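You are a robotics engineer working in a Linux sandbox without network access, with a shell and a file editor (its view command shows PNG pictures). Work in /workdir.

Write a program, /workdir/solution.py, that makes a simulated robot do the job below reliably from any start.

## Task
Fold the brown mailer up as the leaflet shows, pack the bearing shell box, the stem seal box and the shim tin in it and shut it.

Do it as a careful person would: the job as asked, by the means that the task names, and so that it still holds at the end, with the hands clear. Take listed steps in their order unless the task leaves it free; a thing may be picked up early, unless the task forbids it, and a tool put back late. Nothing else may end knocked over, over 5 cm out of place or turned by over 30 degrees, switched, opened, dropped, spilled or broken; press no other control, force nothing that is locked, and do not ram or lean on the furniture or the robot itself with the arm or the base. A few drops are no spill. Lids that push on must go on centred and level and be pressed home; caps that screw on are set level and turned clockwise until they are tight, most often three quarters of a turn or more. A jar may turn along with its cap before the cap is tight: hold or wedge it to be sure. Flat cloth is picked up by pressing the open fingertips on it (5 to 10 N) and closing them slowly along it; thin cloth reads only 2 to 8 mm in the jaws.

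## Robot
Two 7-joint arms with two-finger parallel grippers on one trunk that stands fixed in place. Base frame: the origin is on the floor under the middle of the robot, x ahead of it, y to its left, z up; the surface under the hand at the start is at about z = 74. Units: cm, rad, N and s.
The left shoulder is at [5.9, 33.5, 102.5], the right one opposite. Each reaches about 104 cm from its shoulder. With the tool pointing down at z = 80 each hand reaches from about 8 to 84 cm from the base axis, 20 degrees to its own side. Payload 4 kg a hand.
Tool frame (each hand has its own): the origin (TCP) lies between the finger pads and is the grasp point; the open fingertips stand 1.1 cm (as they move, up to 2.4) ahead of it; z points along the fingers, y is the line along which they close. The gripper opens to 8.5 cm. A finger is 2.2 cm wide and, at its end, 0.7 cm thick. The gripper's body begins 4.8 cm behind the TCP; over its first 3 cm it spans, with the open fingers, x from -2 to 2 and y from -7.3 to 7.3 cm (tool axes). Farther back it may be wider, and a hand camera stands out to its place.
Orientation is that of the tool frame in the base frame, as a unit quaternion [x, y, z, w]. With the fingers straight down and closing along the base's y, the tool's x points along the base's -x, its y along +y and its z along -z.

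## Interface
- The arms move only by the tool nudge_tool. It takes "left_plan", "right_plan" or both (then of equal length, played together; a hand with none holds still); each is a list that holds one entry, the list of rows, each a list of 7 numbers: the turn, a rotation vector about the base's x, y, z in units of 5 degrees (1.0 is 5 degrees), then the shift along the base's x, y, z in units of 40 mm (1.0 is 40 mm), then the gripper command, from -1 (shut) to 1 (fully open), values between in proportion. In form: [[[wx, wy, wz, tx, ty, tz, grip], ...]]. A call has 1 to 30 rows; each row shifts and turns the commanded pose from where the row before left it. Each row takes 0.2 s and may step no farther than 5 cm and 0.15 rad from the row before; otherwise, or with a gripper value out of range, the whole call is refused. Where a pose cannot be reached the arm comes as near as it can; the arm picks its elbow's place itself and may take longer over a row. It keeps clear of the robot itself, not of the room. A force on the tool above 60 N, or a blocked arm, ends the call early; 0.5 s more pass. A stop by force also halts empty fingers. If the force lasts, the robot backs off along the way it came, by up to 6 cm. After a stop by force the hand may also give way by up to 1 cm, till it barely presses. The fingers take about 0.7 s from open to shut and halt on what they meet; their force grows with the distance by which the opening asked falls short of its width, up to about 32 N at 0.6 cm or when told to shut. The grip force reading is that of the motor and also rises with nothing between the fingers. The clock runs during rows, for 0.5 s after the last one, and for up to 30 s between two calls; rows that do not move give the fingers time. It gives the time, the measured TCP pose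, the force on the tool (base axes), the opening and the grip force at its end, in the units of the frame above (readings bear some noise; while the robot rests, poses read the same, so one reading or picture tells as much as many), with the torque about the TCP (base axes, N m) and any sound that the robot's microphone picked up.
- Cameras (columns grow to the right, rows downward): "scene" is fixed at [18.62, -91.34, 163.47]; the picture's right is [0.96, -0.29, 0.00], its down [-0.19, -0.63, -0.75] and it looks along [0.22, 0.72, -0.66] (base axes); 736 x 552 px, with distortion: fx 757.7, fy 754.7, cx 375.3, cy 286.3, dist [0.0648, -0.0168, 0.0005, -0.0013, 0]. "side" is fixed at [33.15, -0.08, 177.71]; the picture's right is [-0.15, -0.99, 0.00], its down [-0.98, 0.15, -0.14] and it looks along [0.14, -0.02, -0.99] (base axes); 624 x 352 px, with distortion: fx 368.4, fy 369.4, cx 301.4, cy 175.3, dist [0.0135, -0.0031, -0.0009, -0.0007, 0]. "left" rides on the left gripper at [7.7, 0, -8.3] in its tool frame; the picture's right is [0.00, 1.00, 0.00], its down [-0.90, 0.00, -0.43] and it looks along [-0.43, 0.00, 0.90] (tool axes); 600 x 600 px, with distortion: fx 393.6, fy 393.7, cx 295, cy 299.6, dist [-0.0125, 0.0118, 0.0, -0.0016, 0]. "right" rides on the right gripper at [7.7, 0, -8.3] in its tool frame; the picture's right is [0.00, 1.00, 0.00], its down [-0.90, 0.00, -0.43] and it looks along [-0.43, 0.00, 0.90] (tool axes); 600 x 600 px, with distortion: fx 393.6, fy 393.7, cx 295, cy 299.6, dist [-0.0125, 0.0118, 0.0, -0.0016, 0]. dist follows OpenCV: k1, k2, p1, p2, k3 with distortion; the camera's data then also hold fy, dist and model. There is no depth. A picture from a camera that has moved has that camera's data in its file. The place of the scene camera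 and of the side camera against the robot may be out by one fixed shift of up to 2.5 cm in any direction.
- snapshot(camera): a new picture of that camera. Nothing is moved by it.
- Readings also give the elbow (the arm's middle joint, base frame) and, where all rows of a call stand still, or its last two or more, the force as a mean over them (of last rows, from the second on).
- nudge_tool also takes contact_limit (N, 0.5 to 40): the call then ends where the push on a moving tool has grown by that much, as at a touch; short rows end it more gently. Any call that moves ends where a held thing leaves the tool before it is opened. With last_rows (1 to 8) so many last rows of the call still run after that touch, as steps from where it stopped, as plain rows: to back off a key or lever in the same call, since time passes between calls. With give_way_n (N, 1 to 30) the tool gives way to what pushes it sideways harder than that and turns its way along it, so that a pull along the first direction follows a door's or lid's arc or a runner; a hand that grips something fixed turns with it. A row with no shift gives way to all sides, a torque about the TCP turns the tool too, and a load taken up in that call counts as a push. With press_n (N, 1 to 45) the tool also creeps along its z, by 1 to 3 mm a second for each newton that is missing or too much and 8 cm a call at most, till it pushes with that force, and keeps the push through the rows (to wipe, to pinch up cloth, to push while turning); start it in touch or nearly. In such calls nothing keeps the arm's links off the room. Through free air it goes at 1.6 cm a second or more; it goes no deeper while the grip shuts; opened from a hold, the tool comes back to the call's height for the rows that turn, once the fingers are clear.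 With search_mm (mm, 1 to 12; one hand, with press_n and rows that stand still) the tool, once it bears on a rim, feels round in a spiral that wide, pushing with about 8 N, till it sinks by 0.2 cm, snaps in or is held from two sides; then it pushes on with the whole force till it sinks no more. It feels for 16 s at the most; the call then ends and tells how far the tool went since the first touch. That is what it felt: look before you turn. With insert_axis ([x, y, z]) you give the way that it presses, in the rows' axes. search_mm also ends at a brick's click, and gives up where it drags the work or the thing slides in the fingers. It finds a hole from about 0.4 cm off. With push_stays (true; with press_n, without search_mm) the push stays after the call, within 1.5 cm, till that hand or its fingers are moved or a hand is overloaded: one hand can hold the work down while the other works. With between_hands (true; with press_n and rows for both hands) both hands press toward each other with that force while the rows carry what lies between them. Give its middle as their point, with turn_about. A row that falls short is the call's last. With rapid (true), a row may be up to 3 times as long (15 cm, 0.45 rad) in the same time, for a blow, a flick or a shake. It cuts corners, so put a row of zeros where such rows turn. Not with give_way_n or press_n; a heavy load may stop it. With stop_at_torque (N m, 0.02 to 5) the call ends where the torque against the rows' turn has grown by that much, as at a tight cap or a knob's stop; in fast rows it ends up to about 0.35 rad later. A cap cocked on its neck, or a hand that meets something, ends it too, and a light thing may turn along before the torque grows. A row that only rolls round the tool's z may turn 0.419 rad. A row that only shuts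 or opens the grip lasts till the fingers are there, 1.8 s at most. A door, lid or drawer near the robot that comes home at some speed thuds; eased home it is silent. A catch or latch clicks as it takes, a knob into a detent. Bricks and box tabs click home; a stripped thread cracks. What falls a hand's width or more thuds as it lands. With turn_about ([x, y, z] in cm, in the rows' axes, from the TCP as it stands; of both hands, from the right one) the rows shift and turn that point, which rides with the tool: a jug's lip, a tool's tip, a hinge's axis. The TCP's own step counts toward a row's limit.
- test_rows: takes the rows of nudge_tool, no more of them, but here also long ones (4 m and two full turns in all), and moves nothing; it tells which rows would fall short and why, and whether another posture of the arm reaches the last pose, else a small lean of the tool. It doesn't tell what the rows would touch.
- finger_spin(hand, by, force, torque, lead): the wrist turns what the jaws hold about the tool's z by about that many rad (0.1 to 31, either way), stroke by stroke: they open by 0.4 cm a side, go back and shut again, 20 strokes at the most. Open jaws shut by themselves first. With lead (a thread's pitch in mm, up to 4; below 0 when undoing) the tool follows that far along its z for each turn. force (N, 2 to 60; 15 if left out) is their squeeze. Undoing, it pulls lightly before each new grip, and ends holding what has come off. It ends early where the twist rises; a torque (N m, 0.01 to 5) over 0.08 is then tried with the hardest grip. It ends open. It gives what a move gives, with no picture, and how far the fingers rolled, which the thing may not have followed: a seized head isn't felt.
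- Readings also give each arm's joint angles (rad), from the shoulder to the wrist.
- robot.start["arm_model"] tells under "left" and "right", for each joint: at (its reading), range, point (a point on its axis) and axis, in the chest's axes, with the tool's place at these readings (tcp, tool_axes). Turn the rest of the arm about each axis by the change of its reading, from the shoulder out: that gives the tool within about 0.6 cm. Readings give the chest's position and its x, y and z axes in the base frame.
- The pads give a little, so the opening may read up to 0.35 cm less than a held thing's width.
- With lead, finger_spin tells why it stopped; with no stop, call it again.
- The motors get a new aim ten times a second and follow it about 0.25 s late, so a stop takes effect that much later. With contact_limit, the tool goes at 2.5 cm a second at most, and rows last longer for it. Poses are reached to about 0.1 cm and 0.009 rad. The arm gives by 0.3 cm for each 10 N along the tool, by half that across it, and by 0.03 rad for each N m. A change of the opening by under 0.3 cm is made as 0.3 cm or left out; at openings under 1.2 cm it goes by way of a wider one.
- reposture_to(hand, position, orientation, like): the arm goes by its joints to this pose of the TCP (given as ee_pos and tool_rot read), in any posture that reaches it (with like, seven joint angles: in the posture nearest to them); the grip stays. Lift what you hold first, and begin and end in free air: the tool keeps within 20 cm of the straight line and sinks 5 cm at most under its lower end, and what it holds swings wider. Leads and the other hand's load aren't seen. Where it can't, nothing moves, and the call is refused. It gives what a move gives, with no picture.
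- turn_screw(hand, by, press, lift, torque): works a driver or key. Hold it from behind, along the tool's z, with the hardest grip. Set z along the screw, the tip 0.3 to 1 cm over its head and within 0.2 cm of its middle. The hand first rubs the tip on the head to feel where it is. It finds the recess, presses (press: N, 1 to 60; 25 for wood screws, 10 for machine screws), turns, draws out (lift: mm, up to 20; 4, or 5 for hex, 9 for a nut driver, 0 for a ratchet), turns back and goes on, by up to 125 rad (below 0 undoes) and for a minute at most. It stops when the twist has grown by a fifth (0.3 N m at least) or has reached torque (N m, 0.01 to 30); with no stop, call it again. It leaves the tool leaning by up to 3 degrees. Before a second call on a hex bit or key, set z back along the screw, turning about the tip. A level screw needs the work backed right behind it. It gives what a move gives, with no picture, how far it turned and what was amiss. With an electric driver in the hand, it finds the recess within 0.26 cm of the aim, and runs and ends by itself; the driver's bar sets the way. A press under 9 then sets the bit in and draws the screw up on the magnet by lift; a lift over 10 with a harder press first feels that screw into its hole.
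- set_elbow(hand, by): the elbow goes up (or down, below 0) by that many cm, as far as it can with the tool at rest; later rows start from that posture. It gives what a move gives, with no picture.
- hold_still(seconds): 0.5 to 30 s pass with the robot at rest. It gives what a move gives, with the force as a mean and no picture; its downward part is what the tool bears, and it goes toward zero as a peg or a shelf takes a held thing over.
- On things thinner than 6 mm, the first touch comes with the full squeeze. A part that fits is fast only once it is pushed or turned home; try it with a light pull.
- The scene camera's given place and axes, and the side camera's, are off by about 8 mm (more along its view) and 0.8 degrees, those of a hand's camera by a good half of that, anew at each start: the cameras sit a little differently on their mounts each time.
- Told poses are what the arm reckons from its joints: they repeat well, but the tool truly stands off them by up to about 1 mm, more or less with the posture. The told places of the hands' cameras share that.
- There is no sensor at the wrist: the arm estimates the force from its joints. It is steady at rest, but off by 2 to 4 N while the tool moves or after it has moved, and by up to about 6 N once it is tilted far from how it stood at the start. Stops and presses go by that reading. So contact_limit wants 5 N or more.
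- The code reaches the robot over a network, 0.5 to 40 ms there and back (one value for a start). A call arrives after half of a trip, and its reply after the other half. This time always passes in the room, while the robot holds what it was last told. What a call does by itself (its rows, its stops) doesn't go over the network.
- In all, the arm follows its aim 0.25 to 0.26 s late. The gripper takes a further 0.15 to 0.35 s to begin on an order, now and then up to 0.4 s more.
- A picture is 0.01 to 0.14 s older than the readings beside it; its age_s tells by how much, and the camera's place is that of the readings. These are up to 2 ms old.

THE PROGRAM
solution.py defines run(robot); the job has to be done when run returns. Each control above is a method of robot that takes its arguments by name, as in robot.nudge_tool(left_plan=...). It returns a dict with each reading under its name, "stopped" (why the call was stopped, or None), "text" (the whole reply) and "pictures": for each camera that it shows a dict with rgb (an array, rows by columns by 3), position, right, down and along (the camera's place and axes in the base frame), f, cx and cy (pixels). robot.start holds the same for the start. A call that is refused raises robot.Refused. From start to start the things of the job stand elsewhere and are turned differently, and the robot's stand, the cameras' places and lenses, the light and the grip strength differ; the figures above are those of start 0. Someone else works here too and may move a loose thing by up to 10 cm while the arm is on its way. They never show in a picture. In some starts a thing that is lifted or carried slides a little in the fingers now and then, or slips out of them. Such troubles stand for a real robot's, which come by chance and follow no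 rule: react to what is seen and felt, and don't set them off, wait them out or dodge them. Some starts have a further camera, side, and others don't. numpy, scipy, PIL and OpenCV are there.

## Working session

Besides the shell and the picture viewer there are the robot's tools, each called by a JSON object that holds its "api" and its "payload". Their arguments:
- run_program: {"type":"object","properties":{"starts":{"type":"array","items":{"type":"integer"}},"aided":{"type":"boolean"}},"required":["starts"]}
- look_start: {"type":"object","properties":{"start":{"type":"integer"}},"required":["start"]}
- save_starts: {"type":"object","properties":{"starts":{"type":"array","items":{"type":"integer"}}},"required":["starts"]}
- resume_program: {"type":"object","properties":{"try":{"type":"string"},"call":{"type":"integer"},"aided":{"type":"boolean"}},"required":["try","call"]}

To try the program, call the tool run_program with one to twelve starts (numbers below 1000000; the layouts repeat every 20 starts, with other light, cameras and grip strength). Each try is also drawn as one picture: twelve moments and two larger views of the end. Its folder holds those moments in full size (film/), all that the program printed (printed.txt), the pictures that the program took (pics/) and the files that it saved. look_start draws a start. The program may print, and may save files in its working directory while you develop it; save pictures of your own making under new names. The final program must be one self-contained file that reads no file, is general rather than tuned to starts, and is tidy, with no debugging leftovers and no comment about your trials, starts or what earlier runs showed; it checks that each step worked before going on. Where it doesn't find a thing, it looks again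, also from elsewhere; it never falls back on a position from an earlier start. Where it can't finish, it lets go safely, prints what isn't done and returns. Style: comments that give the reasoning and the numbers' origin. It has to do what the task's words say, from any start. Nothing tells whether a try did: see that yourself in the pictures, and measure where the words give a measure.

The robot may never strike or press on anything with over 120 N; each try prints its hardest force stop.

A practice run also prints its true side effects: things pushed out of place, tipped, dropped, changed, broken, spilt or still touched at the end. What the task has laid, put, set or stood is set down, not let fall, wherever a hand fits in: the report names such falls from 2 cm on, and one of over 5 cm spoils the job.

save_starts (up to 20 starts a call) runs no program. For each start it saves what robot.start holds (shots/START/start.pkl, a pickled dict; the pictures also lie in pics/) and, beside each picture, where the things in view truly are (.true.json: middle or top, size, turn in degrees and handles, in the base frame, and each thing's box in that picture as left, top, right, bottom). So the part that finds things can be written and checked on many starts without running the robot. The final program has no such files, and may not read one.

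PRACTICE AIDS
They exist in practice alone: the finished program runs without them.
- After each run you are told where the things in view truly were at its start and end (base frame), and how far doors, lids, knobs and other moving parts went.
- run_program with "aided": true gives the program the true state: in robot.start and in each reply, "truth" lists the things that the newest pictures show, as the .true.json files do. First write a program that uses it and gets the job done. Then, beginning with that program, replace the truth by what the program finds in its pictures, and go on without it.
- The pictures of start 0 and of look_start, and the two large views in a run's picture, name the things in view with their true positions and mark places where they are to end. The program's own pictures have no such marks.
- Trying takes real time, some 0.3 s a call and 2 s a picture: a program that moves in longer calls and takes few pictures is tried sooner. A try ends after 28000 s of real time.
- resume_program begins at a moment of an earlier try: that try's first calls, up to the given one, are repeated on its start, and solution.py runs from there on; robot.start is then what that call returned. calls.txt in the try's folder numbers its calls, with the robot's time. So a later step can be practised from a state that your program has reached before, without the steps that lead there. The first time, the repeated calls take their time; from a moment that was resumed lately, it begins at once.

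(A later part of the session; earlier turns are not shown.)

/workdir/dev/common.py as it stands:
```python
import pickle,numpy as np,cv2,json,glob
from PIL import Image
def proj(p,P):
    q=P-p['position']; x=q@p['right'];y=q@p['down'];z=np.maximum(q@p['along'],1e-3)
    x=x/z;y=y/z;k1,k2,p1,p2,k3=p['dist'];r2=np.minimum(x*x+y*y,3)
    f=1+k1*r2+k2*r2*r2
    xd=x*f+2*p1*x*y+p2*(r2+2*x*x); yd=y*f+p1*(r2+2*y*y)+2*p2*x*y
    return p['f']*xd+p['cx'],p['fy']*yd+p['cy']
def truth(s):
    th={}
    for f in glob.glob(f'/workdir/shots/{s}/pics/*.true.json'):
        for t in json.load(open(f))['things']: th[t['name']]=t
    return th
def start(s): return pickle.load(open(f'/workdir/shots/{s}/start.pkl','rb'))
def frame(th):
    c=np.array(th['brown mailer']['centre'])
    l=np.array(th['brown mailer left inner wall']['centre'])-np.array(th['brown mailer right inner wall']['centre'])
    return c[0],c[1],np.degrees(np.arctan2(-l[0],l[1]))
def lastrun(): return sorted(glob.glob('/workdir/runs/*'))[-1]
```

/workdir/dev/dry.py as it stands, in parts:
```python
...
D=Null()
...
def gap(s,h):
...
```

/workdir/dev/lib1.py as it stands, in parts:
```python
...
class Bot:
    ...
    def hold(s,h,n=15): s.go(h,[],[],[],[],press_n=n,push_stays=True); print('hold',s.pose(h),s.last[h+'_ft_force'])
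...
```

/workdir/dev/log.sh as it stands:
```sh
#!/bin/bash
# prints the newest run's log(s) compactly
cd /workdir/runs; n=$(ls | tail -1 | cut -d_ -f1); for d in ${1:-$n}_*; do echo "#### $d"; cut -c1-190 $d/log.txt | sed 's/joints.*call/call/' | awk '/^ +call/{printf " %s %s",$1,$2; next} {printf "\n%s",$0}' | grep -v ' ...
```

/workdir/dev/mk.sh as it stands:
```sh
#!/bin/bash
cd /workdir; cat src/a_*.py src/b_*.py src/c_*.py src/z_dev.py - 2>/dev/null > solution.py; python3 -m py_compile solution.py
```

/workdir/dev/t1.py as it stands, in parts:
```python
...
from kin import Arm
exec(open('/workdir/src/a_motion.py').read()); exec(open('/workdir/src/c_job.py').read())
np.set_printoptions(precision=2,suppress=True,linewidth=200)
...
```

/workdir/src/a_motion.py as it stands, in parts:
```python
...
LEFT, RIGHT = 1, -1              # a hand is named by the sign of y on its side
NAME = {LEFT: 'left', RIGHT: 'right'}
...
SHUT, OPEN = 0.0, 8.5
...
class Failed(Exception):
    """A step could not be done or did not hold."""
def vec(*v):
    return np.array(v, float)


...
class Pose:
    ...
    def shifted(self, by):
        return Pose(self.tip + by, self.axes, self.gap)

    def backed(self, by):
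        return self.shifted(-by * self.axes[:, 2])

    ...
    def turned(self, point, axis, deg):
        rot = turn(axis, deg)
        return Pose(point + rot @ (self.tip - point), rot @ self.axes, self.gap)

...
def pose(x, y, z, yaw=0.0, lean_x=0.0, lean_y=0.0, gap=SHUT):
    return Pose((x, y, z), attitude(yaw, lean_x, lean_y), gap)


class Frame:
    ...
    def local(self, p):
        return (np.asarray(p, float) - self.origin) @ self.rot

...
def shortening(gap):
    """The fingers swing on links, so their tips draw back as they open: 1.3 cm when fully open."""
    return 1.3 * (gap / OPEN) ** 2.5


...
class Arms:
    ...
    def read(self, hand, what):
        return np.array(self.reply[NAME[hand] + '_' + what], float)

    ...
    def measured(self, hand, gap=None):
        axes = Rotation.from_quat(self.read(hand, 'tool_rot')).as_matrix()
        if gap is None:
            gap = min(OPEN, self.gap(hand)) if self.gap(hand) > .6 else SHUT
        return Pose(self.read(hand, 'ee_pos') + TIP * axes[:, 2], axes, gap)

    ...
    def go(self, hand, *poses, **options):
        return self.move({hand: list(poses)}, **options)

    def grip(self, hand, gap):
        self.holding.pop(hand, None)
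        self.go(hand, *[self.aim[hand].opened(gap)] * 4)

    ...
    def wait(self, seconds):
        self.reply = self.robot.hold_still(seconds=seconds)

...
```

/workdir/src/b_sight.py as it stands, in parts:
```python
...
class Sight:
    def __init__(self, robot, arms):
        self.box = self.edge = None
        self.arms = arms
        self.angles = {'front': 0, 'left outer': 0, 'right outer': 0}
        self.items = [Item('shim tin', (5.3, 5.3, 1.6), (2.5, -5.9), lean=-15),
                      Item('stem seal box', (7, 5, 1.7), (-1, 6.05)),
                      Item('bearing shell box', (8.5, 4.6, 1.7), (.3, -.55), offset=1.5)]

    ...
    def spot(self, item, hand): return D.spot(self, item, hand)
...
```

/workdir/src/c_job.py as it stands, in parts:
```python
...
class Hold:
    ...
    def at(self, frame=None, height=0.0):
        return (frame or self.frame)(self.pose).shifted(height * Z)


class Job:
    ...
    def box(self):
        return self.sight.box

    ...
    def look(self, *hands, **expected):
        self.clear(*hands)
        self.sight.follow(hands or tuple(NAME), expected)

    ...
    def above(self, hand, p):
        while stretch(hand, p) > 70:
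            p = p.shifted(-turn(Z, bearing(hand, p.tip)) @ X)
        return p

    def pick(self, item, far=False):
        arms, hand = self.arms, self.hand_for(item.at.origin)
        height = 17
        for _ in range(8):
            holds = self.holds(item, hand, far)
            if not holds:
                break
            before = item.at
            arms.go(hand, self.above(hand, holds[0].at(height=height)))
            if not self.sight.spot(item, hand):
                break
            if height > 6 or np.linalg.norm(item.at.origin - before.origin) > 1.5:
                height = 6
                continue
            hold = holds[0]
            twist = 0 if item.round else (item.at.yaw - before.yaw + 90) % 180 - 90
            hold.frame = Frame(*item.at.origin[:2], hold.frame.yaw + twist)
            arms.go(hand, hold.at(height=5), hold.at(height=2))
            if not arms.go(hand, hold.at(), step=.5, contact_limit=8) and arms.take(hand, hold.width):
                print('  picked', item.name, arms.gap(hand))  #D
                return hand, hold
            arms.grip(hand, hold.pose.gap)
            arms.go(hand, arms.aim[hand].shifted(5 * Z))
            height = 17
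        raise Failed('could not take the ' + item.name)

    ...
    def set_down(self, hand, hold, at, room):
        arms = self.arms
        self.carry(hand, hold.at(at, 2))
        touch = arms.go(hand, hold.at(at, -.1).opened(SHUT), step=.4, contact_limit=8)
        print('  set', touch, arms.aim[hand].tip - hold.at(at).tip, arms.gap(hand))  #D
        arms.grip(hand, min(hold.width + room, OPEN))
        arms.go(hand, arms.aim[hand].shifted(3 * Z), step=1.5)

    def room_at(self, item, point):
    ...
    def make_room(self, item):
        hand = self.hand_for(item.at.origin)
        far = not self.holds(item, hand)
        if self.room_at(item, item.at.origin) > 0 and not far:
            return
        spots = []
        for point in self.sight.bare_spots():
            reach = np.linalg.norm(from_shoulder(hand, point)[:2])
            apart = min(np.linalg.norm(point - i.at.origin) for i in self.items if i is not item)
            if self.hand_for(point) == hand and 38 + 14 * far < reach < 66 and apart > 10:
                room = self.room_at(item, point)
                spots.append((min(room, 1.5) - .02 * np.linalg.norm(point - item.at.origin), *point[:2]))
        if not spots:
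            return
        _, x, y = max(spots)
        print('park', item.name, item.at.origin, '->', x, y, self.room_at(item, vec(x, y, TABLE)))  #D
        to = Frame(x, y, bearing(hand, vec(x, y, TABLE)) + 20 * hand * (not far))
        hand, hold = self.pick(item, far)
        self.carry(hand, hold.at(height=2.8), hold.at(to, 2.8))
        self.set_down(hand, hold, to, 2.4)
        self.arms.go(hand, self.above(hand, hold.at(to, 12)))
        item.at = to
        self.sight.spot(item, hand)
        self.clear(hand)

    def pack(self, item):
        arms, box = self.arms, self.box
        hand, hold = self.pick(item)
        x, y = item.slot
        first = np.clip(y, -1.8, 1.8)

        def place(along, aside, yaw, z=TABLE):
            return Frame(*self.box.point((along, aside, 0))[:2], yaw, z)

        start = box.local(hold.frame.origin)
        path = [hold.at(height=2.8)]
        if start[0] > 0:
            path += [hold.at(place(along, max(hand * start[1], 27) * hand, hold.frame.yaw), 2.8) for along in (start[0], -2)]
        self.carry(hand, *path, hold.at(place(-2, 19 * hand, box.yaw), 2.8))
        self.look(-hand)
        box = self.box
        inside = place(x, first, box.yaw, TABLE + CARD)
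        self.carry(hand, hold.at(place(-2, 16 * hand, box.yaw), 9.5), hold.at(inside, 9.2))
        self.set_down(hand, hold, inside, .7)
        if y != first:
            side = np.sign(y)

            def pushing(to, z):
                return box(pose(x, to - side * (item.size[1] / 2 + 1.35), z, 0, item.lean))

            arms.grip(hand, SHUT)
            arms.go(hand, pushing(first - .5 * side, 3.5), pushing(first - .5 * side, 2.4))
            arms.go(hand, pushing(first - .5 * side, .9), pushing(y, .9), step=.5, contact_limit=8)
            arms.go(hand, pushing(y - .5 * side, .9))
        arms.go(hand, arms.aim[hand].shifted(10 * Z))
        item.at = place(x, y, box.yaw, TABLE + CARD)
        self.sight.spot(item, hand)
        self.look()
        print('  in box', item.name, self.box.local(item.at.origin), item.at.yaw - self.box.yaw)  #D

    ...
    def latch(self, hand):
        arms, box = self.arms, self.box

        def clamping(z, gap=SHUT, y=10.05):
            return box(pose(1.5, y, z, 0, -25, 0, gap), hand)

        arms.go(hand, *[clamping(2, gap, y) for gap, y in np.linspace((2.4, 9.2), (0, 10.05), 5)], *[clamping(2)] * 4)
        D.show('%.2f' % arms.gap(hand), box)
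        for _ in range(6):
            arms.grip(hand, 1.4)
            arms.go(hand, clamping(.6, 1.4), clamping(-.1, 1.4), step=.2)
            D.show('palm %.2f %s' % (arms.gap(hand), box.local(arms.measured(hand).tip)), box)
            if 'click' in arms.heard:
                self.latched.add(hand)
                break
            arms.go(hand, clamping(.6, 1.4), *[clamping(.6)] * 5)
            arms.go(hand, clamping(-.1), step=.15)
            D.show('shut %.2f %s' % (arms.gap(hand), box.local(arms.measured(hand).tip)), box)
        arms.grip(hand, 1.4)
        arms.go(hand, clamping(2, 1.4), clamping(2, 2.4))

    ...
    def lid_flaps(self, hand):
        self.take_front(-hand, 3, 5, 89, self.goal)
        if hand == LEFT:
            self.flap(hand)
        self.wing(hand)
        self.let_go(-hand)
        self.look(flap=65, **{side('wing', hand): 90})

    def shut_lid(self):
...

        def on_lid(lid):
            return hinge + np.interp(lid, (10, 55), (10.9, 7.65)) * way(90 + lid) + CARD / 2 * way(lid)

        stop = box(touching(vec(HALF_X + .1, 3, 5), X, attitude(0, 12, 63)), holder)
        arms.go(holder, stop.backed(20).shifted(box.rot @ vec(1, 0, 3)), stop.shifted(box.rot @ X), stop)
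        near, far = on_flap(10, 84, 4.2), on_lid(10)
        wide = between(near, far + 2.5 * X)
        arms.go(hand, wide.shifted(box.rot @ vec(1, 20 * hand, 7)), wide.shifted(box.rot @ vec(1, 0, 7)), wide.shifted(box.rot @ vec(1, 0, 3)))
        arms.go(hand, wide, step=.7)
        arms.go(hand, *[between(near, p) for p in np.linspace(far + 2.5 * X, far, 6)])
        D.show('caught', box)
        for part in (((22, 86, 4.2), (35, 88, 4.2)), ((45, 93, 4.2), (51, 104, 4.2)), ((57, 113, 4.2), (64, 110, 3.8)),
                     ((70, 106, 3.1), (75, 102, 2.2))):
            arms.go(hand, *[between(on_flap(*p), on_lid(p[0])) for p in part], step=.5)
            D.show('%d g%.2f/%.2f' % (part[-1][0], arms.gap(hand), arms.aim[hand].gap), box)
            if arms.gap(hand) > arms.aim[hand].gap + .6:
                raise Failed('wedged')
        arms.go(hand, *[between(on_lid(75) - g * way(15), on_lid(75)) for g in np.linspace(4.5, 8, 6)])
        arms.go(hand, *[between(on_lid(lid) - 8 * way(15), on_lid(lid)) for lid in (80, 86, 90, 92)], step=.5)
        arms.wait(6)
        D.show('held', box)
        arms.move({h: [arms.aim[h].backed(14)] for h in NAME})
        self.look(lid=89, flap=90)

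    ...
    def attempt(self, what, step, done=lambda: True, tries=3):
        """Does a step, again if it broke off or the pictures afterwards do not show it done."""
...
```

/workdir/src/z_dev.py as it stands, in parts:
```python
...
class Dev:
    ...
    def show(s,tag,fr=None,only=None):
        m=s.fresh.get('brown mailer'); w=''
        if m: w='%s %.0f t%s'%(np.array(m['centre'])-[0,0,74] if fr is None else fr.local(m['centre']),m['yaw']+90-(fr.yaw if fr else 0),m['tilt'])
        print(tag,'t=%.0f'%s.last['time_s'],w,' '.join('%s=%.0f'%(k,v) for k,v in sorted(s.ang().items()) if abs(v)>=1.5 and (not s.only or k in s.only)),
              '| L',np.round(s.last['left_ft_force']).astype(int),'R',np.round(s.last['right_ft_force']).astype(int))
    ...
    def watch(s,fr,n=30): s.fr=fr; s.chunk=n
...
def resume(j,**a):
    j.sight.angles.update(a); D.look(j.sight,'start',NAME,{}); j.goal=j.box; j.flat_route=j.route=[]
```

```bash
cd /workdir; grep -A1 '== 067' runs/071_start69/log.txt | cut -c1-200;  grep -A1 '== 064' runs/071_start73/log.txt | cut -c1-200; dev/mk.sh <<'E'
def test(j):
    resume(j, front=89)
    D.only=['B','Lid','T']
    D.watch(j.box,3)
    try: j.shut_lid()
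    finally: print(j.arms.read(LEFT,'joint angles'),j.arms.read(RIGHT,'joint angles'),j.arms.read(LEFT,'elbow'),j.arms.read(RIGHT,'elbow'))
E
```

```text
== 067_lid_flaps_ t=659 [45.1  0.4  0.1] 0 t0 F=89 T=65 lfe=90 li=86 lo=90 lt=93 lw=91 rfe=90 ri=88 ro=90 rt=92 rw=90 | L [-2  0 -1] R [ 1 -2  0]
     joints [-1.    0.83 -1.87  1.88  0.57  1.25  2.17] [-0.94  0.91 -1.93  1.87  0.65  1.31  2.06] call 334
== 064_lid_flaps_ t=626 [48.4  2.   0.1] 0 t0 F=89 T=66 lfe=90 li=85 lo=90 lt=94 lw=91 rfe=90 ri=90 ro=90 rt=90 rw=91 | L [ 0 -1  1] R [2 1 0]
     joints [-0.97  0.86 -1.8   1.79  0.59  1.3   2.25] [-0.82  0.97 -1.91  1.79  0.74  1.37  2.01] call 320
```

{"api": "resume_program", "payload": {"try": "071_start69", "call": 334, "aided": true}}

```text
start 69: the program ran to its end; ended at 715 s after 46 calls; force stops 0; side effects: none; picture: runs/072_start69/film.png
truly, at the start (base frame, cm): brown mailer middle [46.7, 0.3, 74.1], turned -75.0 degrees; bearing shell box middle [58.8, -29.0, 74.8], turned 77.0 degrees; brown mailer inside top [47.1, 0.4, 74.3], turned -75.0 degrees; stem seal box middle [71.8, 31.5, 74.8], turned 83.0 degrees; shim tin middle [65.6, -18.5, 74.8], turned 151.0 degrees; brown mailer left back ear middle [52.5, 15.1, 74.1], turned to 0.0 degrees (shut 90.0, open 0.0); brown mailer left outer wall middle [43.1, 13.7, 74.1], turned to 0.0 degrees (shut 90.0, open 0.0); brown mailer left wall top middle [42.1, 17.3, 74.1], turned to 0.0 degrees (shut 90.0, open 0.0); brown mailer left lid wing middle [62.1, 16.7, 74.1], turned to 0.0 degrees (shut 90.0, open 0.0); brown mailer left inner wall middle [41.1, 20.9, 74.1], turned to 0.0 degrees (shut 90.0, open 0.0); brown mailer back wall middle [56.0, 2.9, 74.1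], turned to -0.0 degrees (shut 90.0, open 0.0); brown mailer lid middle [65.1, 5.3, 74.1], turned to -0.0 degrees (shut 90.0, open 0.0); brown mailer right front ear middle [41.0, -14.5, 74.1], turned to -0.0 degrees (shut 90.0, open 0.0); brown mailer left front ear middle [34.3, 10.2, 74.1], turned to -0.0 degrees (shut 90.0, open 0.0); brown mailer right outer wall middle [50.4, -13.0, 74.1], turned to 0.0 degrees (shut 90.0, open 0.0); brown mailer right wall top middle [51.4, -16.6, 74.1], turned to 0.0 degrees (shut 90.0, open 0.0)
truly, at the end (base frame, cm): brown mailer middle [45.2, 0.4, 74.1], turned -90.0 degrees; bearing shell box middle [46.0, 0.2, 75.1], turned -180.0 degrees; brown mailer inside top [45.6, 0.4, 74.3], turned -90.0 degrees; stem seal box middle [44.0, 6.8, 75.1], turned 1.0 degrees; shim tin middle [47.7, -5.0, 75.1], turned 155.0 degrees; brown mailer left wall top middle [45.2, 10.4, 81.0], turned to 93.2 degrees (shut 90.0, open 0.0); brown mailer right wall top middle [45.2, -9.6, 81.0], turned to 91.3 degrees (shut 90.0, open 0.0); brown mailer left lid wing middle [44.8, 9.5, 79.5], turned to 92.2 degrees (shut 90.0, open 0.0); brown mailer right lid wing middle [44.8, -8.8, 79.5], turned to 90.2 degrees (shut 90.0, open 0.0); brown mailer left front ear middle [41.7, 10.4, 77.5], turned to 89.5 degrees (shut 90.0, open 0.0); brown mailer right front ear middle [41.7, -9.6, 77.5], turned to 89.5 degrees (shut 90.0, open 0.0); brown mailer left outer wall middle [45.2, 10.7, 77.6], turned to 89.6 degrees (shut 90.0, open 0.0); brown mailer right outer wall middle [45.2, -10.0, 77.6], turned to 89.6 degrees (shut 90.0, open 0.0); brown mailer left inner wall middle [45.2, 10.0, 77.6], turned to 86.2 degrees (shut 90.0, open 0.0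); brown mailer left back ear middle [48.5, 10.4, 77.4], turned to 89.6 degrees (shut 90.0, open 0.0); brown mailer right back ear middle [48.5, -9.6, 77.4], turned to 89.6 degrees (shut 90.0, open 0.0)
truly, parts that move: brown mailer left back ear turns from 90 (shut) to 0 (open) degrees: 0 at the start, -35.4 to 149 on the way, 89.6 at the end; brown mailer left outer wall turns from 90 (shut) to 0 (open) degrees: 0 at the start, 0 to 90.4 on the way, 89.6 at the end; brown mailer left wall top turns from 90 (shut) to 0 (open) degrees: 0 at the start, 0 to 98.7 on the way, 93.2 at the end; brown mailer left lid wing turns from 90 (shut) to 0 (open) degrees: 0 at the start, -10.2 to 157.3 on the way, 92.2 at the end; brown mailer left inner wall turns from 90 (shut) to 0 (open) degrees: 0 at the start, 0 to 109.3 on the way, 86.2 at the end; brown mailer back wall turns from 90 (shut) to 0 (open) degrees: -0 at the start, -0 to 150.6 on the way, 91.1 at the end; brown mailer lid turns from 90 (shut) to 0 (open) degrees: -0 at the start, -1.4 to 80.2 on the way, 79.7 at the end; brown mailer right front ear turns from 90 (shut) to 0 (open) degrees: -0 at the start, -13.2 to 152.6 on the way, 89.5 at the end
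[-1.    0.83 -1.87  1.88  0.56  1.25  2.19] [-0.94  0.9  -1.93  1.88  0.65  1.3   2.07] [ 21.22  59.61 131.39] [ 24.01 -60.19 129.2 ]
```

```bash
cd /workdir; dev/log.sh | cut -c1-175
```

```text
#### 072_start69
== 000_test_ t=659 [45.1  0.4  0.1] 0 t0 F=89 T=65 lfe=90 li=86 lo=90 lt=93 lw=91 rfe=90 ri=88 ro=90 rt=92 rw=90 | L [-2  0 -1] R [ 2 -2  0] call 2
  [  0.2 -20.3  23.1] g0.00/0.00 t=661 [0.  0.  0.1] 0 t0 B=90 T=65 | L [-2  0 -1] R [ 1 -2 -1]
  [  7.2 -20.5  19.3] g0.00/0.00 t=662 [0.  0.  0.1] 0 t0 B=90 T=65 | L [-2  0 -1] R [ 2 -2 -2]
  [ 11.5 -18.5  15.3] g0.00/0.00 t=663 [0.  0.  0.1] 0 t0 B=90 T=65 | L [-2  0 -2] R [ 2 -4 -1]
  [ 10.2 -11.8  10.9] g0.00/0.00 t=664 [0.  0.  0.1] 0 t0 B=90 T=65 | L [-2  0 -2] R [ 0 -3 -2]
  [ 9.  -5.2  6.5] g0.00/0.00 t=665 [0.  0.  0.1] 0 t0 B=90 T=65 | L [-2  0 -2] R [ 2 -2 -2]
  [ 7.6 -3.   5. ] g0.00/0.00 t=666 [0.  0.  0.1] 0 t0 B=90 T=65 | L [-2  0 -2] R [ 3 -2 -2]
  [-4.6 20.  26.4] g7.14/7.08 t=668 [0.  0.  0.1] 0 t0 B=90 T=65 | L [-2  1 -2] R [ 2 -2 -2]
  [-2.2 20.  25.9] g7.14/7.08 t=669 [0.  0.  0.1] 0 t0 B=90 T=65 | L [-1  0  0] R [ 2 -2 -1]
  [ 0.3 20.  25.3] g7.14/7.08 t=670 [0.  0.  0.1] 0 t0 B=90 T=65 | L [-1  0 -1] R [ 2 -2 -1]
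  [ 2.7 20.  24.8] g7.14/7.08 t=671 [0.  0.  0.1] 0 t0 B=90 T=65 | L [-2  0  0] R [ 1 -1 -1]
  [ 4.3 17.1 24.4] g7.14/7.08 t=672 [0.  0.  0.1] 0 t0 B=90 T=65 | L [-2 -1 -1] R [ 1 -2 -1]
  [ 4.3  8.6 24.4] g7.14/7.08 t=674 [0.  0.  0.1] 0 t0 B=90 T=65 | L [-2 -1  0] R [ 1 -2 -1]
  [ 4.3 -0.  24.4] g7.14/7.08 t=675 [0.  0.  0.1] 0 t0 B=90 T=65 | L [-1  1  0] R [ 1 -2 -1]
  [ 4.3  0.  20.4] g7.14/7.08 t=676 [0.  0.  0.1] 0 t0 B=90 T=66 | L [-1 -1  0] R [ 1 -2 -1]
  [ 3.7  0.  18.6] g7.14/7.08 t=677 [0.  0.  0.1] 0 t0 B=90 Lid=2 T=81 | L [-1 -1  1] R [ 1 -2 -1]
  [ 3.3  0.  17.4] g7.14/7.08 t=678 [0.  0.  0.1] 0 t0 B=90 Lid=3 T=90 | L [ 0 -2  1] R [ 1 -2 -1]
  [ 2.8  0.  17.7] g6.16/6.09 t=679 [0.  0.  0.1] 0 t0 B=90 Lid=3 T=91 | L [ 0 -2  0] R [ 1 -2 -1]
  [ 2.1  0.  18. ] g4.67/4.61 t=680 [0.  0.  0.1] 0 t0 B=91 Lid=7 T=86 | L [1 0 1] R [ 1 -2 -1]
caught t=680 [0.  0.  0.1] 0 t0 B=91 Lid=7 T=86 | L [1 0 1] R [ 1 -2 -1]
  [ 1.1  0.  17.2] g5.05/4.93 t=681 [0.  0.  0.1] 0 t0 B=91 Lid=12 T=87 | L [ 0 -1  3] R [ 1 -2 -1]
  [ 0.   0.  16.4] g5.02/4.93 t=683 [0.  0.  0.1] 0 t0 B=91 Lid=19 T=88 | L [ 1 -1  3] R [ 1 -2 -2]
  [-0.8  0.  15.3] g5.43/5.37 t=684 [0.  0.  0.1] 0 t0 B=91 Lid=24 T=89 | L [0 0 2] R [ 1 -2 -1]
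  [-1.6  0.  14.2] g5.43/5.37 t=685 [0.  0.  0.1] 0 t0 B=91 Lid=32 T=89 | L [ 0 -2  3] R [ 1 -2 -2]
35 g5.43/5.37 t=685 [0.  0.  0.1] 0 t0 B=91 Lid=32 T=89 | L [ 0 -2  3] R [ 1 -2 -2]
  [-2.1  0.  13.1] g5.66/5.59 t=687 [0.  0.  0.1] 0 t0 B=91 Lid=37 T=93 | L [0 0 2] R [ 1 -2 -2]
  [-2.2 -0.  12.9] g5.59/5.29 t=688 [0.  0.  0.1] 0 t0 B=91 Lid=39 T=93 | L [0 0 4] R [ 2 -2 -2]
  [-2.4  0.  11.9] g5.36/5.29 t=689 [0.  0.  0.1] 0 t0 B=91 Lid=44 T=98 | L [-1 -1  3] R [ 2 -2 -2]
  [-2.4  0.  11.1] g5.32/5.29 t=690 [0.  0.  0.1] 0 t0 B=91 Lid=48 T=104 | L [-1 -1  2] R [ 2 -2 -2]
51 g5.32/5.29 t=690 [0.  0.  0.1] 0 t0 B=91 Lid=48 T=104 | L [-1 -1  2] R [ 2 -2 -2]
  [-2.3  0.  10.1] g5.02/4.94 t=691 [0.  0.  0.1] 0 t0 B=91 Lid=54 T=112 | L [-1 -1  2] R [ 1 -2 -2]
  [-2.8  0.   9.3] g5.05/4.91 t=692 [0.  0.  0.1] 0 t0 B=91 Lid=60 T=109 | L [-2 -1  4] R [ 2 -2 -2]
64 g5.05/4.91 t=692 [0.  0.  0.1] 0 t0 B=91 Lid=60 T=109 | L [-2 -1  4] R [ 2 -2 -2]
  [-3.4  0.1  8.3] g4.67/4.62 t=694 [0.1 0.  0.1] 0 t0 B=91 Lid=73 T=102 | L [-1 -1  0] R [ 1 -2 -1]
75 g4.67/4.62 t=694 [0.1 0.  0.1] 0 t0 B=91 Lid=73 T=102 | L [-1 -1  0] R [ 1 -2 -1]
  [-3.9  0.   7.9] g5.89/5.90 t=695 [0.1 0.  0.1] 0 t0 B=91 Lid=73 T=102 | L [ 0 -1  1] R [ 1 -2 -1]
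  [-4.8  0.   7.1] g8.06/8.00 t=696 [0.1 0.  0.1] 0 t0 B=91 Lid=73 T=102 | L [-1 -1  0] R [ 1 -2 -1]
  [-5.  0.  6.] g8.09/8.00 t=697 [0.1 0.  0.1] 0 t0 B=91 Lid=80 T=98 | L [-2 -1  4] R [ 1 -2 -1]
  [-5.1  0.   5.1] g8.28/8.00 t=698 [0.1 0.  0.1] 0 t0 B=91 Lid=80 T=98 | L [ 0  1 14] R [ 1 -2 -1]
  [-5.1  0.   4.8] g8.32/8.00 t=699 [0.1 0.  0.1] 0 t0 B=91 Lid=80 T=98 | L [ 0  2 17] R [ 1 -2 -1]
held t=706 [0.1 0.  0.1] 0 t0 B=91 Lid=80 T=98 | L [ 0  1 17] R [ 1 -2 -1]
  [-7.2  0.  13. ] g8.06/8.00 t=707 [0.1 0.  0.1] 0 t0 B=91 Lid=80 T=98 | L [-1  0  0] R [ 0 -2 -3]
  [-8.7  0.  18.4] g8.06/8.00 t=708 [0.1 0.  0.1] 0 t0 B=91 Lid=80 T=98 | L [-2 -1  0] R [ 2  0 -2]
  [-8.3  4.3 20.2] g0.00/0.00 t=711 [0.1 0.  0.1] 0 t0 B=91 Lid=80 T=98 | L [-3  0  0] R [ 1 -2 -2]
  [-8.   8.6 22.1] g0.00/0.00 t=712 [0.1 0.  0.1] 0 t0 B=91 Lid=80 T=98 | L [-1  0 -1] R [ 1 -2 -2]
  [-7.6 12.9 23.9] g0.00/0.00 t=713 [0.1 0.  0.1] 0 t0 B=91 Lid=80 | L [-2  1  0] R [ 2 -2  0]
  [-7.2 17.1 25.8] g0.00/0.00 t=714 [0.1 0.  0.1] 0 t0 B=91 | L [-2  1 -1] R [ 1 -2 -2]
  [-7. 20. 27.] g0.00/0.00 t=715 [0.1 0.  0.1] 0 t0 B=91 | L [-2  0  0] R [ 1 -1  0]
== 002_shut_lid_ t=715 [45.2  0.4  0.1] 0 t0 B=91 | L [-2  0  0] R [ 1 -1  0] call 46
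[-1.    0.83 -1.87  1.88  0.56  1.25  2.19] [-0.94  0.9  -1.93  1.88  0.65  1.3   2.07] [ 21.22  59.61 131.39] [ 24.01 -60.19 129.2 ]
```

```bash
cd /workdir; grep -h 'in box\|^-- left wing' runs/071_start*/log.txt | cut -c1-100; dev/mk.sh <<'E'
def test(j):
    resume(j, front=89)
    D.only=['B','Lid','T']
    D.watch(j.box,29)
    try: j.shut_lid()
    finally: print(j.arms.read(LEFT,'joint angles'),j.arms.read(RIGHT,'joint angles'),j.arms.read(LEFT,'elbow'),j.arms.read(RIGHT,'elbow'))
E
```

```text
  in box shim tin [ 2.6 -5.7  0. ] -73.0
  in box stem seal box [-1.  6.  0.] -179.0
  in box bearing shell box [ 0.3 -0.6  0. ] 0.0
-- left wing
  in box shim tin [ 2.81 -5.75  0.  ] -4.927118580912449
  in box stem seal box [-1.31  5.88  0.  ] 1.072881419087551
  in box bearing shell box [ 0.41 -0.59  0.  ] 0.07288141908755108
-- left wing
  in box shim tin [ 2.6 -5.4  0. ] 155.0
  in box stem seal box [-1.1  6.   0. ] 1.0
  in box bearing shell box [ 0.9 -0.2  0. ] -180.0
-- left wing
  in box shim tin [ 2.5 -5.7  0. ] 173.0
  in box stem seal box [-0.9  5.9  0. ] -179.0
  in box bearing shell box [ 0.3 -0.5  0. ] 180.0
-- left wing
  in box shim tin [ 2.4 -5.9  0. ] -141.0
  in box stem seal box [-1.2  5.9  0. ] -178.0
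  in box bearing shell box [ 0.3 -0.6  0. ] -180.0
-- left wing
  in box shim tin [ 2.7 -5.7  0. ] 170.0
  in box stem seal box [-0.3  6.1  0. ] -179.0
  in box bearing shell box [ 0.3 -0.5  0. ] -180.0
-- left wing
```

{"api": "resume_program", "payload": {"try": "071_start69", "call": 334, "aided": true}}

```text
start 69: the program ran to its end; ended at 695 s after 17 calls; force stops 0; side effects: none; picture: runs/073_start69/film.png
truly, at the start (base frame, cm): brown mailer middle [46.7, 0.3, 74.1], turned -75.0 degrees; bearing shell box middle [58.8, -29.0, 74.8], turned 77.0 degrees; brown mailer inside top [47.1, 0.4, 74.3], turned -75.0 degrees; stem seal box middle [71.8, 31.5, 74.8], turned 83.0 degrees; shim tin middle [65.6, -18.5, 74.8], turned 151.0 degrees; brown mailer left back ear middle [52.5, 15.1, 74.1], turned to 0.0 degrees (shut 90.0, open 0.0); brown mailer left outer wall middle [43.1, 13.7, 74.1], turned to 0.0 degrees (shut 90.0, open 0.0); brown mailer left wall top middle [42.1, 17.3, 74.1], turned to 0.0 degrees (shut 90.0, open 0.0); brown mailer left lid wing middle [62.1, 16.7, 74.1], turned to 0.0 degrees (shut 90.0, open 0.0); brown mailer left inner wall middle [41.1, 20.9, 74.1], turned to 0.0 degrees (shut 90.0, open 0.0); brown mailer back wall middle [56.0, 2.9, 74.1], turned to -0.0 degrees (shut 90.0, open 0.0); brown mailer lid middle [65.1, 5.3, 74.1], turned to -0.0 degrees (shut 90.0, open 0.0); brown mailer right front ear middle [41.0, -14.5, 74.1], turned to -0.0 degrees (shut 90.0, open 0.0); brown mailer left front ear middle [34.3, 10.2, 74.1], turned to -0.0 degrees (shut 90.0, open 0.0); brown mailer right outer wall middle [50.4, -13.0, 74.1], turned to 0.0 degrees (shut 90.0, open 0.0); brown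 mailer right wall top middle [51.4, -16.6, 74.1], turned to 0.0 degrees (shut 90.0, open 0.0)
truly, at the end (base frame, cm): brown mailer middle [45.0, 0.4, 74.1], turned -90.0 degrees; bearing shell box middle [45.8, 0.2, 75.1], turned -179.0 degrees; brown mailer inside top [45.4, 0.4, 74.3], turned -90.0 degrees; stem seal box middle [43.8, 6.8, 75.1], turned 1.0 degrees; shim tin middle [47.6, -5.0, 75.1], turned 155.0 degrees; brown mailer left wall top middle [44.9, 10.4, 81.0], turned to 93.2 degrees (shut 90.0, open 0.0); brown mailer right wall top middle [45.0, -9.6, 81.0], turned to 91.4 degrees (shut 90.0, open 0.0); brown mailer right lid wing middle [44.7, -8.8, 79.5], turned to 90.2 degrees (shut 90.0, open 0.0); brown mailer left lid wing middle [44.6, 9.5, 79.5], turned to 92.1 degrees (shut 90.0, open 0.0); brown mailer left front ear middle [41.5, 10.4, 77.5], turned to 89.5 degrees (shut 90.0, open 0.0); brown mailer right front ear middle [41.6, -9.7, 77.5], turned to 89.5 degrees (shut 90.0, open 0.0); brown mailer left outer wall middle [44.9, 10.7, 77.6], turned to 89.6 degrees (shut 90.0, open 0.0); brown mailer right outer wall middle [45.0, -10.0, 77.6], turned to 89.6 degrees (shut 90.0, open 0.0); brown mailer left inner wall middle [44.9, 10.0, 77.6], turned to 86.2 degrees (shut 90.0, open 0.0); brown mailer right inner wall middle [45.0, -9.3, 77.6], turned to 88.0 degrees (shut 90.0, open 0.0); brown mailer lid middle [45.1, 0.4, 82.0], turned to 79.8 degrees (shut 90.0, open 0.0)
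truly, parts that move: brown mailer left back ear turns from 90 (shut) to 0 (open) degrees: 0 at the start, 0 to 0 on the way, 0 at the end; brown mailer left outer wall turns from 90 (shut) to 0 (open) degrees: 0 at the start, 0 to 89.6 on the way, 89.6 at the end; brown mailer left wall top turns from 90 (shut) to 0 (open) degrees: 0 at the start, 0 to 93.4 on the way, 93.2 at the end; brown mailer left lid wing turns from 90 (shut) to 0 (open) degrees: 0 at the start, 0 to 92.1 on the way, 92.1 at the end; brown mailer left inner wall turns from 90 (shut) to 0 (open) degrees: 0 at the start, 0 to 86.2 on the way, 86.2 at the end; brown mailer back wall turns from 90 (shut) to 0 (open) degrees: -0 at the start, -0 to 91.1 on the way, 91 at the end; brown mailer lid turns from 90 (shut) to 0 (open) degrees: -0 at the start, -0.5 to 80.2 on the way, 79.8 at the end; brown mailer right front ear turns from 90 (shut) to 0 (open) degrees: -0 at the start, -0 to 89.5 on the way, 89.5 at the end
[-0.99  0.84 -1.88  1.88  0.58  1.26  2.17] [-0.94  0.9  -1.93  1.88  0.65  1.31  2.06] [ 21.71  59.59 131.1 ] [ 24.29 -60.1  128.99]
```

```bash
cd /workdir; dev/log.sh | cut -c1-175 | head -14
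```

```text
#### 073_start69
== 000_test_ t=659 [45.1  0.4  0.1] 0 t0 F=89 T=65 lfe=90 li=86 lo=90 lt=93 lw=91 rfe=90 ri=88 ro=90 rt=92 rw=90 | L [-2  0 -1] R [ 2 -2  0] call 2
  [ 7.6 -3.   5. ] g0.00/0.00 t=663 [0.  0.  0.1] 0 t0 B=90 T=65 | L [-1  0 -1] R [ 1 -3 -1]
  [ 4.3  0.  20.4] g7.14/7.08 t=668 [0.  0.  0.1] 0 t0 B=90 T=66 | L [ 0  0 -1] R [ 2 -2 -1]
  [ 3.3  0.  17.4] g7.14/7.08 t=670 [0.  0.  0.1] 0 t0 B=90 Lid=4 T=90 | L [0 0 2] R [ 2 -2 -1]
  [ 2.1  0.  18. ] g4.45/4.61 t=671 [0.  0.  0.1] 0 t0 B=91 Lid=8 T=86 | L [0 0 2] R [ 3 -2 -2]
caught t=671 [0.  0.  0.1] 0 t0 B=91 Lid=8 T=86 | L [0 0 2] R [ 3 -2 -2]
  [-1.6  0.  14.2] g5.43/5.37 t=674 [0.  0.  0.1] 0 t0 B=91 Lid=32 T=88 | L [-1 -1  3] R [ 2 -2 -2]
35 g5.43/5.37 t=674 [0.  0.  0.1] 0 t0 B=91 Lid=32 T=88 | L [-1 -1  3] R [ 2 -2 -2]
  [-2.4  0.  11.1] g5.32/5.29 t=676 [0.  0.  0.1] 0 t0 B=91 Lid=48 T=105 | L [-1 -1  2] R [ 2 -2 -2]
51 g5.32/5.29 t=676 [0.  0.  0.1] 0 t0 B=91 Lid=48 T=105 | L [-1 -1  2] R [ 2 -2 -2]
  [-2.8  0.   9.3] g5.05/4.91 t=678 [0.1 0.  0.1] 0 t0 B=91 Lid=60 T=109 | L [ 0 -1  3] R [ 2 -2 -2]
64 g5.05/4.91 t=678 [0.1 0.  0.1] 0 t0 B=91 Lid=60 T=109 | L [ 0 -1  3] R [ 2 -2 -2]
  [-3.3 -0.   8.5] g4.60/4.62 t=680 [0.1 0.  0.1] 0 t0 B=91 Lid=72 T=103 | L [ 0 -1  1] R [ 3 -2 -2]
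```

```bash
cd /workdir; python3 - <<'E'
p='src/c_job.py'; s=open(p).read()
# latch with bounded force
a=s.index("        for _ in range(6):\n            arms.grip(hand, 1.4)"); b=s.index("        arms.grip(hand, 1.4)\n        arms.go(hand, clamping(2, 1.4)")
s=s[:a]+'''        def bear_down(gap, z, newtons):
            while z > -.3 and arms.read(hand, 'ft_force')[2] < newtons:
                z -= .2
                arms.go(hand, clamping(z, gap))
            return z

        for _ in range(6):
            arms.grip(hand, 1.4)
            arms.go(hand, clamping(1.2, 1.4), step=.2)
            low = bear_down(1.4, 1.2, 22)
            D.show('palm %.2f %.1f %s' % (arms.gap(hand), low, box.local(arms.measured(hand).tip)), box)
            if 'click' in arms.heard:
                self.latched.add(hand)
                break
            light = (low + 1.2) / 2
            arms.go(hand, clamping(light, 1.4), *[clamping(light)] * 5)
            low = bear_down(SHUT, light, 26)
            D.show('shut %.2f %.1f %s' % (arms.gap(hand), low, box.local(arms.measured(hand).tip)), box)
'''+s[b:]
# packing
s=s.replace('''        arms.grip(hand, min(hold.width + room, OPEN))
        arms.go(hand, arms.aim[hand].shifted(3 * Z), step=1.5)
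''','''        arms.grip(hand, min(hold.width + room, OPEN))
''')
s=s.replace('''        self.arms.go(hand, self.above(hand, hold.at(to, 12)))
''','''        self.arms.go(hand, hold.at(to, 3), self.above(hand, hold.at(to, 12)))
''')
a=s.index("        if y != first:\n"); b=s.index("        arms.go(hand, arms.aim[hand].shifted(10 * Z))")
s=s[:a]+'''        if y != first:
            out = np.sign(y)

            def pushing(to, gap):
                p = pose(x, to - out * hold.width / 2, 1, 0, item.lean, 0, gap)
                p = p.turned(p.tip, p.axes[:, 0], -20 * out)
                return box(p.shifted(out * gap / 2 * p.axes[:, 1]).backed(-shortening(gap)))

            arms.go(hand, pushing(first + .7 * out, hold.width + .7), step=.5, swing=3)
            arms.go(hand, pushing(y, 4.5), pushing(y - .4 * out, 4.5), step=.4)
'''+s[b:]
s=s.replace('''        x, y = item.slot
        first = np.clip(y, -1.8, 1.8)
''','''        x, y = item.slot
        if not y:
            y = np.mean([i.slot[1] - np.sign(i.slot[1]) * i.size[1] / 2 for i in self.items if i is not item])
        first = np.clip(y, -2, 2)
''')
s=s.replace('''        self.sight.spot(item, hand)
        self.look()
        print('  in box', item.name,''','''        pushed = item.at.origin
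        self.sight.spot(item, hand)
        self.look()
        item.slot = self.box.local(pushed)[:2]
        print('  in box', item.name, item.slot,''')
# lid
s=s.replace('''        arms.go(hand, wide.shifted(box.rot @ vec(1, 20 * hand, 7)), wide.shifted(box.rot @ vec(1, 0, 7)), wide.shifted(box.rot @ vec(1, 0, 3)))
        arms.go(hand, wide, step=.7)
''','''        arms.go(hand, *[wide.shifted(box.rot @ vec(2.8, y * hand, z)) for y, z in ((20, 7), (0, 7), (0, 3))])
        arms.go(hand, wide.shifted(box.rot @ vec(2.5, 0, 1)), wide, step=.7)
''')
s=s.replace('''            if arms.gap(hand) > arms.aim[hand].gap + .6:
                raise Failed('wedged')
''','''            if arms.gap(hand) > arms.aim[hand].gap + .3:
                arms.wait(1)
            if arms.gap(hand) > arms.aim[hand].gap + .6:
                raise Failed('wedged')
''')
open(p,'w').write(s)
p='src/b_sight.py'; s=open(p).read()
s=s.replace("(2.5, -5.9), lean=-15","(2.5, -5.8), lean=-15").replace("(7, 5, 1.7), (-1, 6.05))","(7, 5, 1.7), (1.9, 5.6), lean=-15)").replace("(.3, -.55), offset=1.5","(-.3, 0), offset=3.1")
open(p,'w').write(s)
E
dev/mk.sh <<'E'
def test(j):
    resume(j, front=89, back=89); j.latched={LEFT,RIGHT}
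    for item in j.items: j.attempt('packing the ' + item.name, lambda: j.pack(item), tries=5)
    print([j.box.local(i.at.origin) for i in j.items])
    for hand in NAME: j.lid_flaps(hand)
    j.shut_lid()
    print([j.box.local(i.at.origin) for i in j.items])
E
python3 dev/dry.py 2>&1 | tail -22 | cut -c1-150;  grep -A1 'roll_side' runs/071_start69/log.txt | grep -o 'call.*'
```

```text
0 t621 st(0,11) ['h>2', 't 9', 'e 7'] {}
1 t643 st(-2,5) ['h 3', 't>3', 'e>2'] {}
2 t614 st(-3,-1) ['h 8', 't 12', 'e 0'] {}
3 t631 st(2,16) ['h 4', 't 12', 'e>2'] {}
4 t645 st(-2,1) ['h>2', 't>2', 'e 2'] {}
5 t614 st(-3,1) ['h 22', 't 10', 'e 8'] {}
6 t611 st(-4,-0) ['h 3', 't 0', 'e 2'] {}
7 t648 st(2,0) ['h>2', 't 0', 'e>2'] {}
8 t617 st(-9,0) ['h 3', 't 3', 'e 1'] {}
9 t633 st(2,-1) ['h>2', 't 3', 'e 0'] {}
10 t674 st(-2,-11) ['h>3', 't>2', 'e>2'] {}
11 t627 st(2,-11) ['h 2', 't 1', 'e>2'] {}
12 t629 st(-4,-1) ['h>2', 't 1', 'e 0'] {}
13 t613 st(-5,1) ['h 8', 't 1', 'e 5'] {}
14 t630 st(-1,1) ['h 8', 't 10', 'e>2'] {}
15 t633 st(2,1) ['h 7', 't 2', 'e>2'] {}
16 t626 st(2,-14) ['h 16', 't 0', 'e 1'] {}
17 t632 st(2,3) ['h>2', 't>2', 'e 4'] {}
18 t656 st(-6,-21) ['h>2', 't 3', 'e>2'] {}
19 t616 st(0,-2) ['h 1', 't>2', 'e 10'] {}
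call 199
call 222
```

{"api": "resume_program", "payload": {"try": "071_start69", "call": 222, "aided": true}}

```text
start 69: the program ran to its end; ended at 684 s after 122 calls; force stops 0; side effects: none; picture: runs/074_start69/film.png
truly, at the start (base frame, cm): brown mailer middle [46.7, 0.3, 74.1], turned -75.0 degrees; bearing shell box middle [58.8, -29.0, 74.8], turned 77.0 degrees; brown mailer inside top [47.1, 0.4, 74.3], turned -75.0 degrees; stem seal box middle [71.8, 31.5, 74.8], turned 83.0 degrees; shim tin middle [65.6, -18.5, 74.8], turned 151.0 degrees; brown mailer left back ear middle [52.5, 15.1, 74.1], turned to 0.0 degrees (shut 90.0, open 0.0); brown mailer left outer wall middle [43.1, 13.7, 74.1], turned to 0.0 degrees (shut 90.0, open 0.0); brown mailer left wall top middle [42.1, 17.3, 74.1], turned to 0.0 degrees (shut 90.0, open 0.0); brown mailer left lid wing middle [62.1, 16.7, 74.1], turned to 0.0 degrees (shut 90.0, open 0.0); brown mailer left inner wall middle [41.1, 20.9, 74.1], turned to 0.0 degrees (shut 90.0, open 0.0); brown mailer back wall middle [56.0, 2.9, 74.1], turned to -0.0 degrees (shut 90.0, open 0.0); brown mailer lid middle [65.1, 5.3, 74.1], turned to -0.0 degrees (shut 90.0, open 0.0); brown mailer right front ear middle [41.0, -14.5, 74.1], turned to -0.0 degrees (shut 90.0, open 0.0); brown mailer left front ear middle [34.3, 10.2, 74.1], turned to -0.0 degrees (shut 90.0, open 0.0); brown mailer right outer wall middle [50.4, -13.0, 74.1], turned to 0.0 degrees (shut 90.0, open 0.0); brown mailer right wall top middle [51.4, -16.6, 74.1], turned to 0.0 degrees (shut 90.0, open 0.0)
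truly, at the end (base frame, cm): brown mailer middle [45.5, 0.4, 74.1], turned -90.0 degrees; bearing shell box middle [45.3, 0.5, 75.1], turned -180.0 degrees; brown mailer inside top [45.9, 0.3, 74.3], turned -90.0 degrees; stem seal box middle [47.4, 5.9, 75.1], turned 0.0 degrees; shim tin middle [47.8, -5.3, 75.1], turned 152.0 degrees; brown mailer left wall top middle [45.5, 10.4, 81.0], turned to 93.3 degrees (shut 90.0, open 0.0); brown mailer right wall top middle [45.4, -9.7, 81.0], turned to 91.5 degrees (shut 90.0, open 0.0); brown mailer left front ear middle [42.1, 10.4, 77.5], turned to 89.5 degrees (shut 90.0, open 0.0); brown mailer right front ear middle [42.0, -9.6, 77.5], turned to 89.5 degrees (shut 90.0, open 0.0); brown mailer left lid wing middle [45.5, 9.5, 78.4], turned to 90.8 degrees (shut 90.0, open 0.0); brown mailer right lid wing middle [45.5, -8.8, 78.4], turned to 90.6 degrees (shut 90.0, open 0.0); brown mailer left outer wall middle [45.5, 10.7, 77.6], turned to 89.6 degrees (shut 90.0, open 0.0); brown mailer right outer wall middle [45.4, -10.0, 77.6], turned to 89.6 degrees (shut 90.0, open 0.0); brown mailer left inner wall middle [45.5, 10.0, 77.6], turned to 86.1 degrees (shut 90.0, open 0.0); brown mailer right inner wall middle [45.4, -9.3, 77.6], turned to 87.9 degrees (shut 90.0, open 0.0); brown mailer left back ear middle [48.8, 10.4, 77.4], turned to 89.6 degrees (shut 90.0, open 0.0)
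truly, parts that move: brown mailer left back ear turns from 90 (shut) to 0 (open) degrees: 0 at the start, -35.4 to 149 on the way, 89.6 at the end; brown mailer left outer wall turns from 90 (shut) to 0 (open) degrees: 0 at the start, 0 to 90.4 on the way, 89.6 at the end; brown mailer left wall top turns from 90 (shut) to 0 (open) degrees: 0 at the start, 0 to 98.7 on the way, 93.3 at the end; brown mailer left lid wing turns from 90 (shut) to 0 (open) degrees: 0 at the start, -10 to 156.7 on the way, 90.8 at the end; brown mailer left inner wall turns from 90 (shut) to 0 (open) degrees: 0 at the start, 0 to 109.3 on the way, 86.1 at the end; brown mailer back wall turns from 90 (shut) to 0 (open) degrees: -0 at the start, -0 to 150.6 on the way, 91.1 at the end; brown mailer lid turns from 90 (shut) to 0 (open) degrees: -0 at the start, -1.9 to 89.7 on the way, 89.7 at the end; brown mailer right front ear turns from 90 (shut) to 0 (open) degrees: -0 at the start, -13.2 to 152.6 on the way, 89.5 at the end
[array([ 2.3, -5.7,  0. ]), array([1.9, 5.5, 0. ]), array([-0.2,  0.1,  0. ])]
```

```bash
cd /workdir; dev/log.sh | cut -c1-175
```

```text
#### 074_start69
== 000_test_ t=449 [45.4  0.4  0.1] 0 t0 F=89 lfe=90 li=86 lo=90 lt=94 rfe=90 ri=88 ro=90 rt=92 | L [-2  0 -1] R [ 1 -1 -1] call 2
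-- packing the shim tin
  picked shim tin 5.32
  set False [ 0.   0.  -0.1] 5.32
== 006_pack_ t=478 [45.4  0.4  0.1] 0 t0 F=89 lfe=90 li=86 lo=90 lt=94 rfe=90 ri=88 ro=90 rt=92 | L [-2  1  0] R [ 2 -2 -1] call 23
  in box shim tin [ 2.5 -5.8] [ 2.4 -5.6  0. ] 153.0
-- packing the stem seal box
  picked stem seal box 5.02
  set False [ 0.   0.  -0.1] 5.02
== 012_pack_ t=509 [45.4  0.4  0.1] 0 t0 F=89 lfe=90 li=86 lo=90 lt=94 rfe=90 ri=88 ro=90 rt=92 | L [-1  0 -1] R [2 0 0] call 44
  in box stem seal box [1.9 5.6] [2.  5.5 0. ] 0.0
-- packing the bearing shell box
  picked bearing shell box 4.6
  set False [ 0.   0.  -0.1] 4.6
== 018_pack_ t=538 [45.4  0.4  0.1] 0 t0 F=89 lfe=90 li=86 lo=90 lt=94 rfe=90 ri=88 ro=90 rt=92 | L [-2  1 -1] R [ 0 -1  0] call 63
  in box bearing shell box [-0.3  -0.03] [-0.1  0.1  0. ] -180.0
[array([ 2.4, -5.6,  0. ]), array([2. , 5.5, 0. ]), array([-0.1,  0.1,  0. ])]
deep t=589 [ 0.1 -0.2  0.2] -1 t0 B=91 F=89 T=65 lbe=90 li=86 lt=94 lw=156 rfe=90 ri=88 ro=90 rt=92 | L [-2  5 -1] R [ 1 -3  1]
== 021_lid_flaps_ t=607 [45.5  0.3  0.1] 0 t0 F=89 T=65 lfe=90 li=86 lo=90 lt=94 lw=91 rfe=90 ri=88 ro=90 rt=92 | L [-1  0  0] R [ 0 -1  0] call 89
deep t=630 [-0.1  0.1  0.2] 1 t0 B=90 F=89 T=65 lfe=90 li=86 lo=90 lt=93 rbe=90 ri=88 rt=92 rw=159 | L [ 0  2 -1] R [ 1 -5 -2]
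== 024_lid_flaps_ t=647 [45.3  0.3  0.1] 0 t0 F=89 T=65 lfe=90 li=86 lo=90 lt=93 lw=91 rfe=90 ri=88 ro=90 rt=92 rw=91 | L [-1  0 -1] R [ 1 -2 -1] call 107
caught t=661 [0.  0.  0.1] 0 t0 B=91 F=89 Lid=9 T=85 lw=91 rbe=90 rfe=90 ri=88 ro=90 rt=92 rw=91 | L [0 0 1] R [ 2 -3 -3]
35 g5.43/5.37 t=664 [0.  0.  0.1] 0 t0 B=91 F=89 Lid=33 T=87 lw=91 rbe=90 rfe=90 ri=88 ro=90 rt=92 rw=91 | L [-1  0  3] R [ 2 -3 -3]
51 g5.28/5.29 t=666 [0.  0.  0.1] 0 t0 B=91 F=89 Lid=49 T=102 lt=93 lw=91 rbe=90 ri=88 ro=90 rt=92 rw=91 | L [-1 -1  2] R [ 2 -3 -3]
64 g5.02/4.91 t=668 [0.2 0.1 0.1] 0 t0 B=91 F=89 Lid=62 T=106 lt=93 lw=91 rbe=90 ri=88 ro=90 rt=92 rw=91 | L [0 2 2] R [ 2 -3 -3]
75 g4.64/4.62 t=669 [0.2 0.1 0.1] 0 t0 B=91 F=89 Lid=73 T=102 lt=93 lw=91 rbe=90 ri=88 ro=90 rt=92 rw=91 | L [1 1 3] R [ 2 -3 -3]
held t=679 [0.2 0.1 0.1] 0 t0 B=91 F=89 Lid=90 T=90 lfe=90 rbe=90 rfe=90 ri=88 ro=90 rt=92 rw=91 | L [-1  0  3] R [ 2 -2 -2]
== 026_shut_lid_ t=684 [45.5  0.4  0.1] 0 t0 B=91 F=89 lbe=90 lfe=90 li=86 lo=90 lt=93 lw=91 rfe=90 ri=88 ro=90 rt=92 rw=91 | L [-2  0 -1] R [ 1 -1 -1] call 122
[array([ 2.3, -5.7,  0. ]), array([1.9, 5.5, 0. ]), array([-0.2,  0.1,  0. ])]
```

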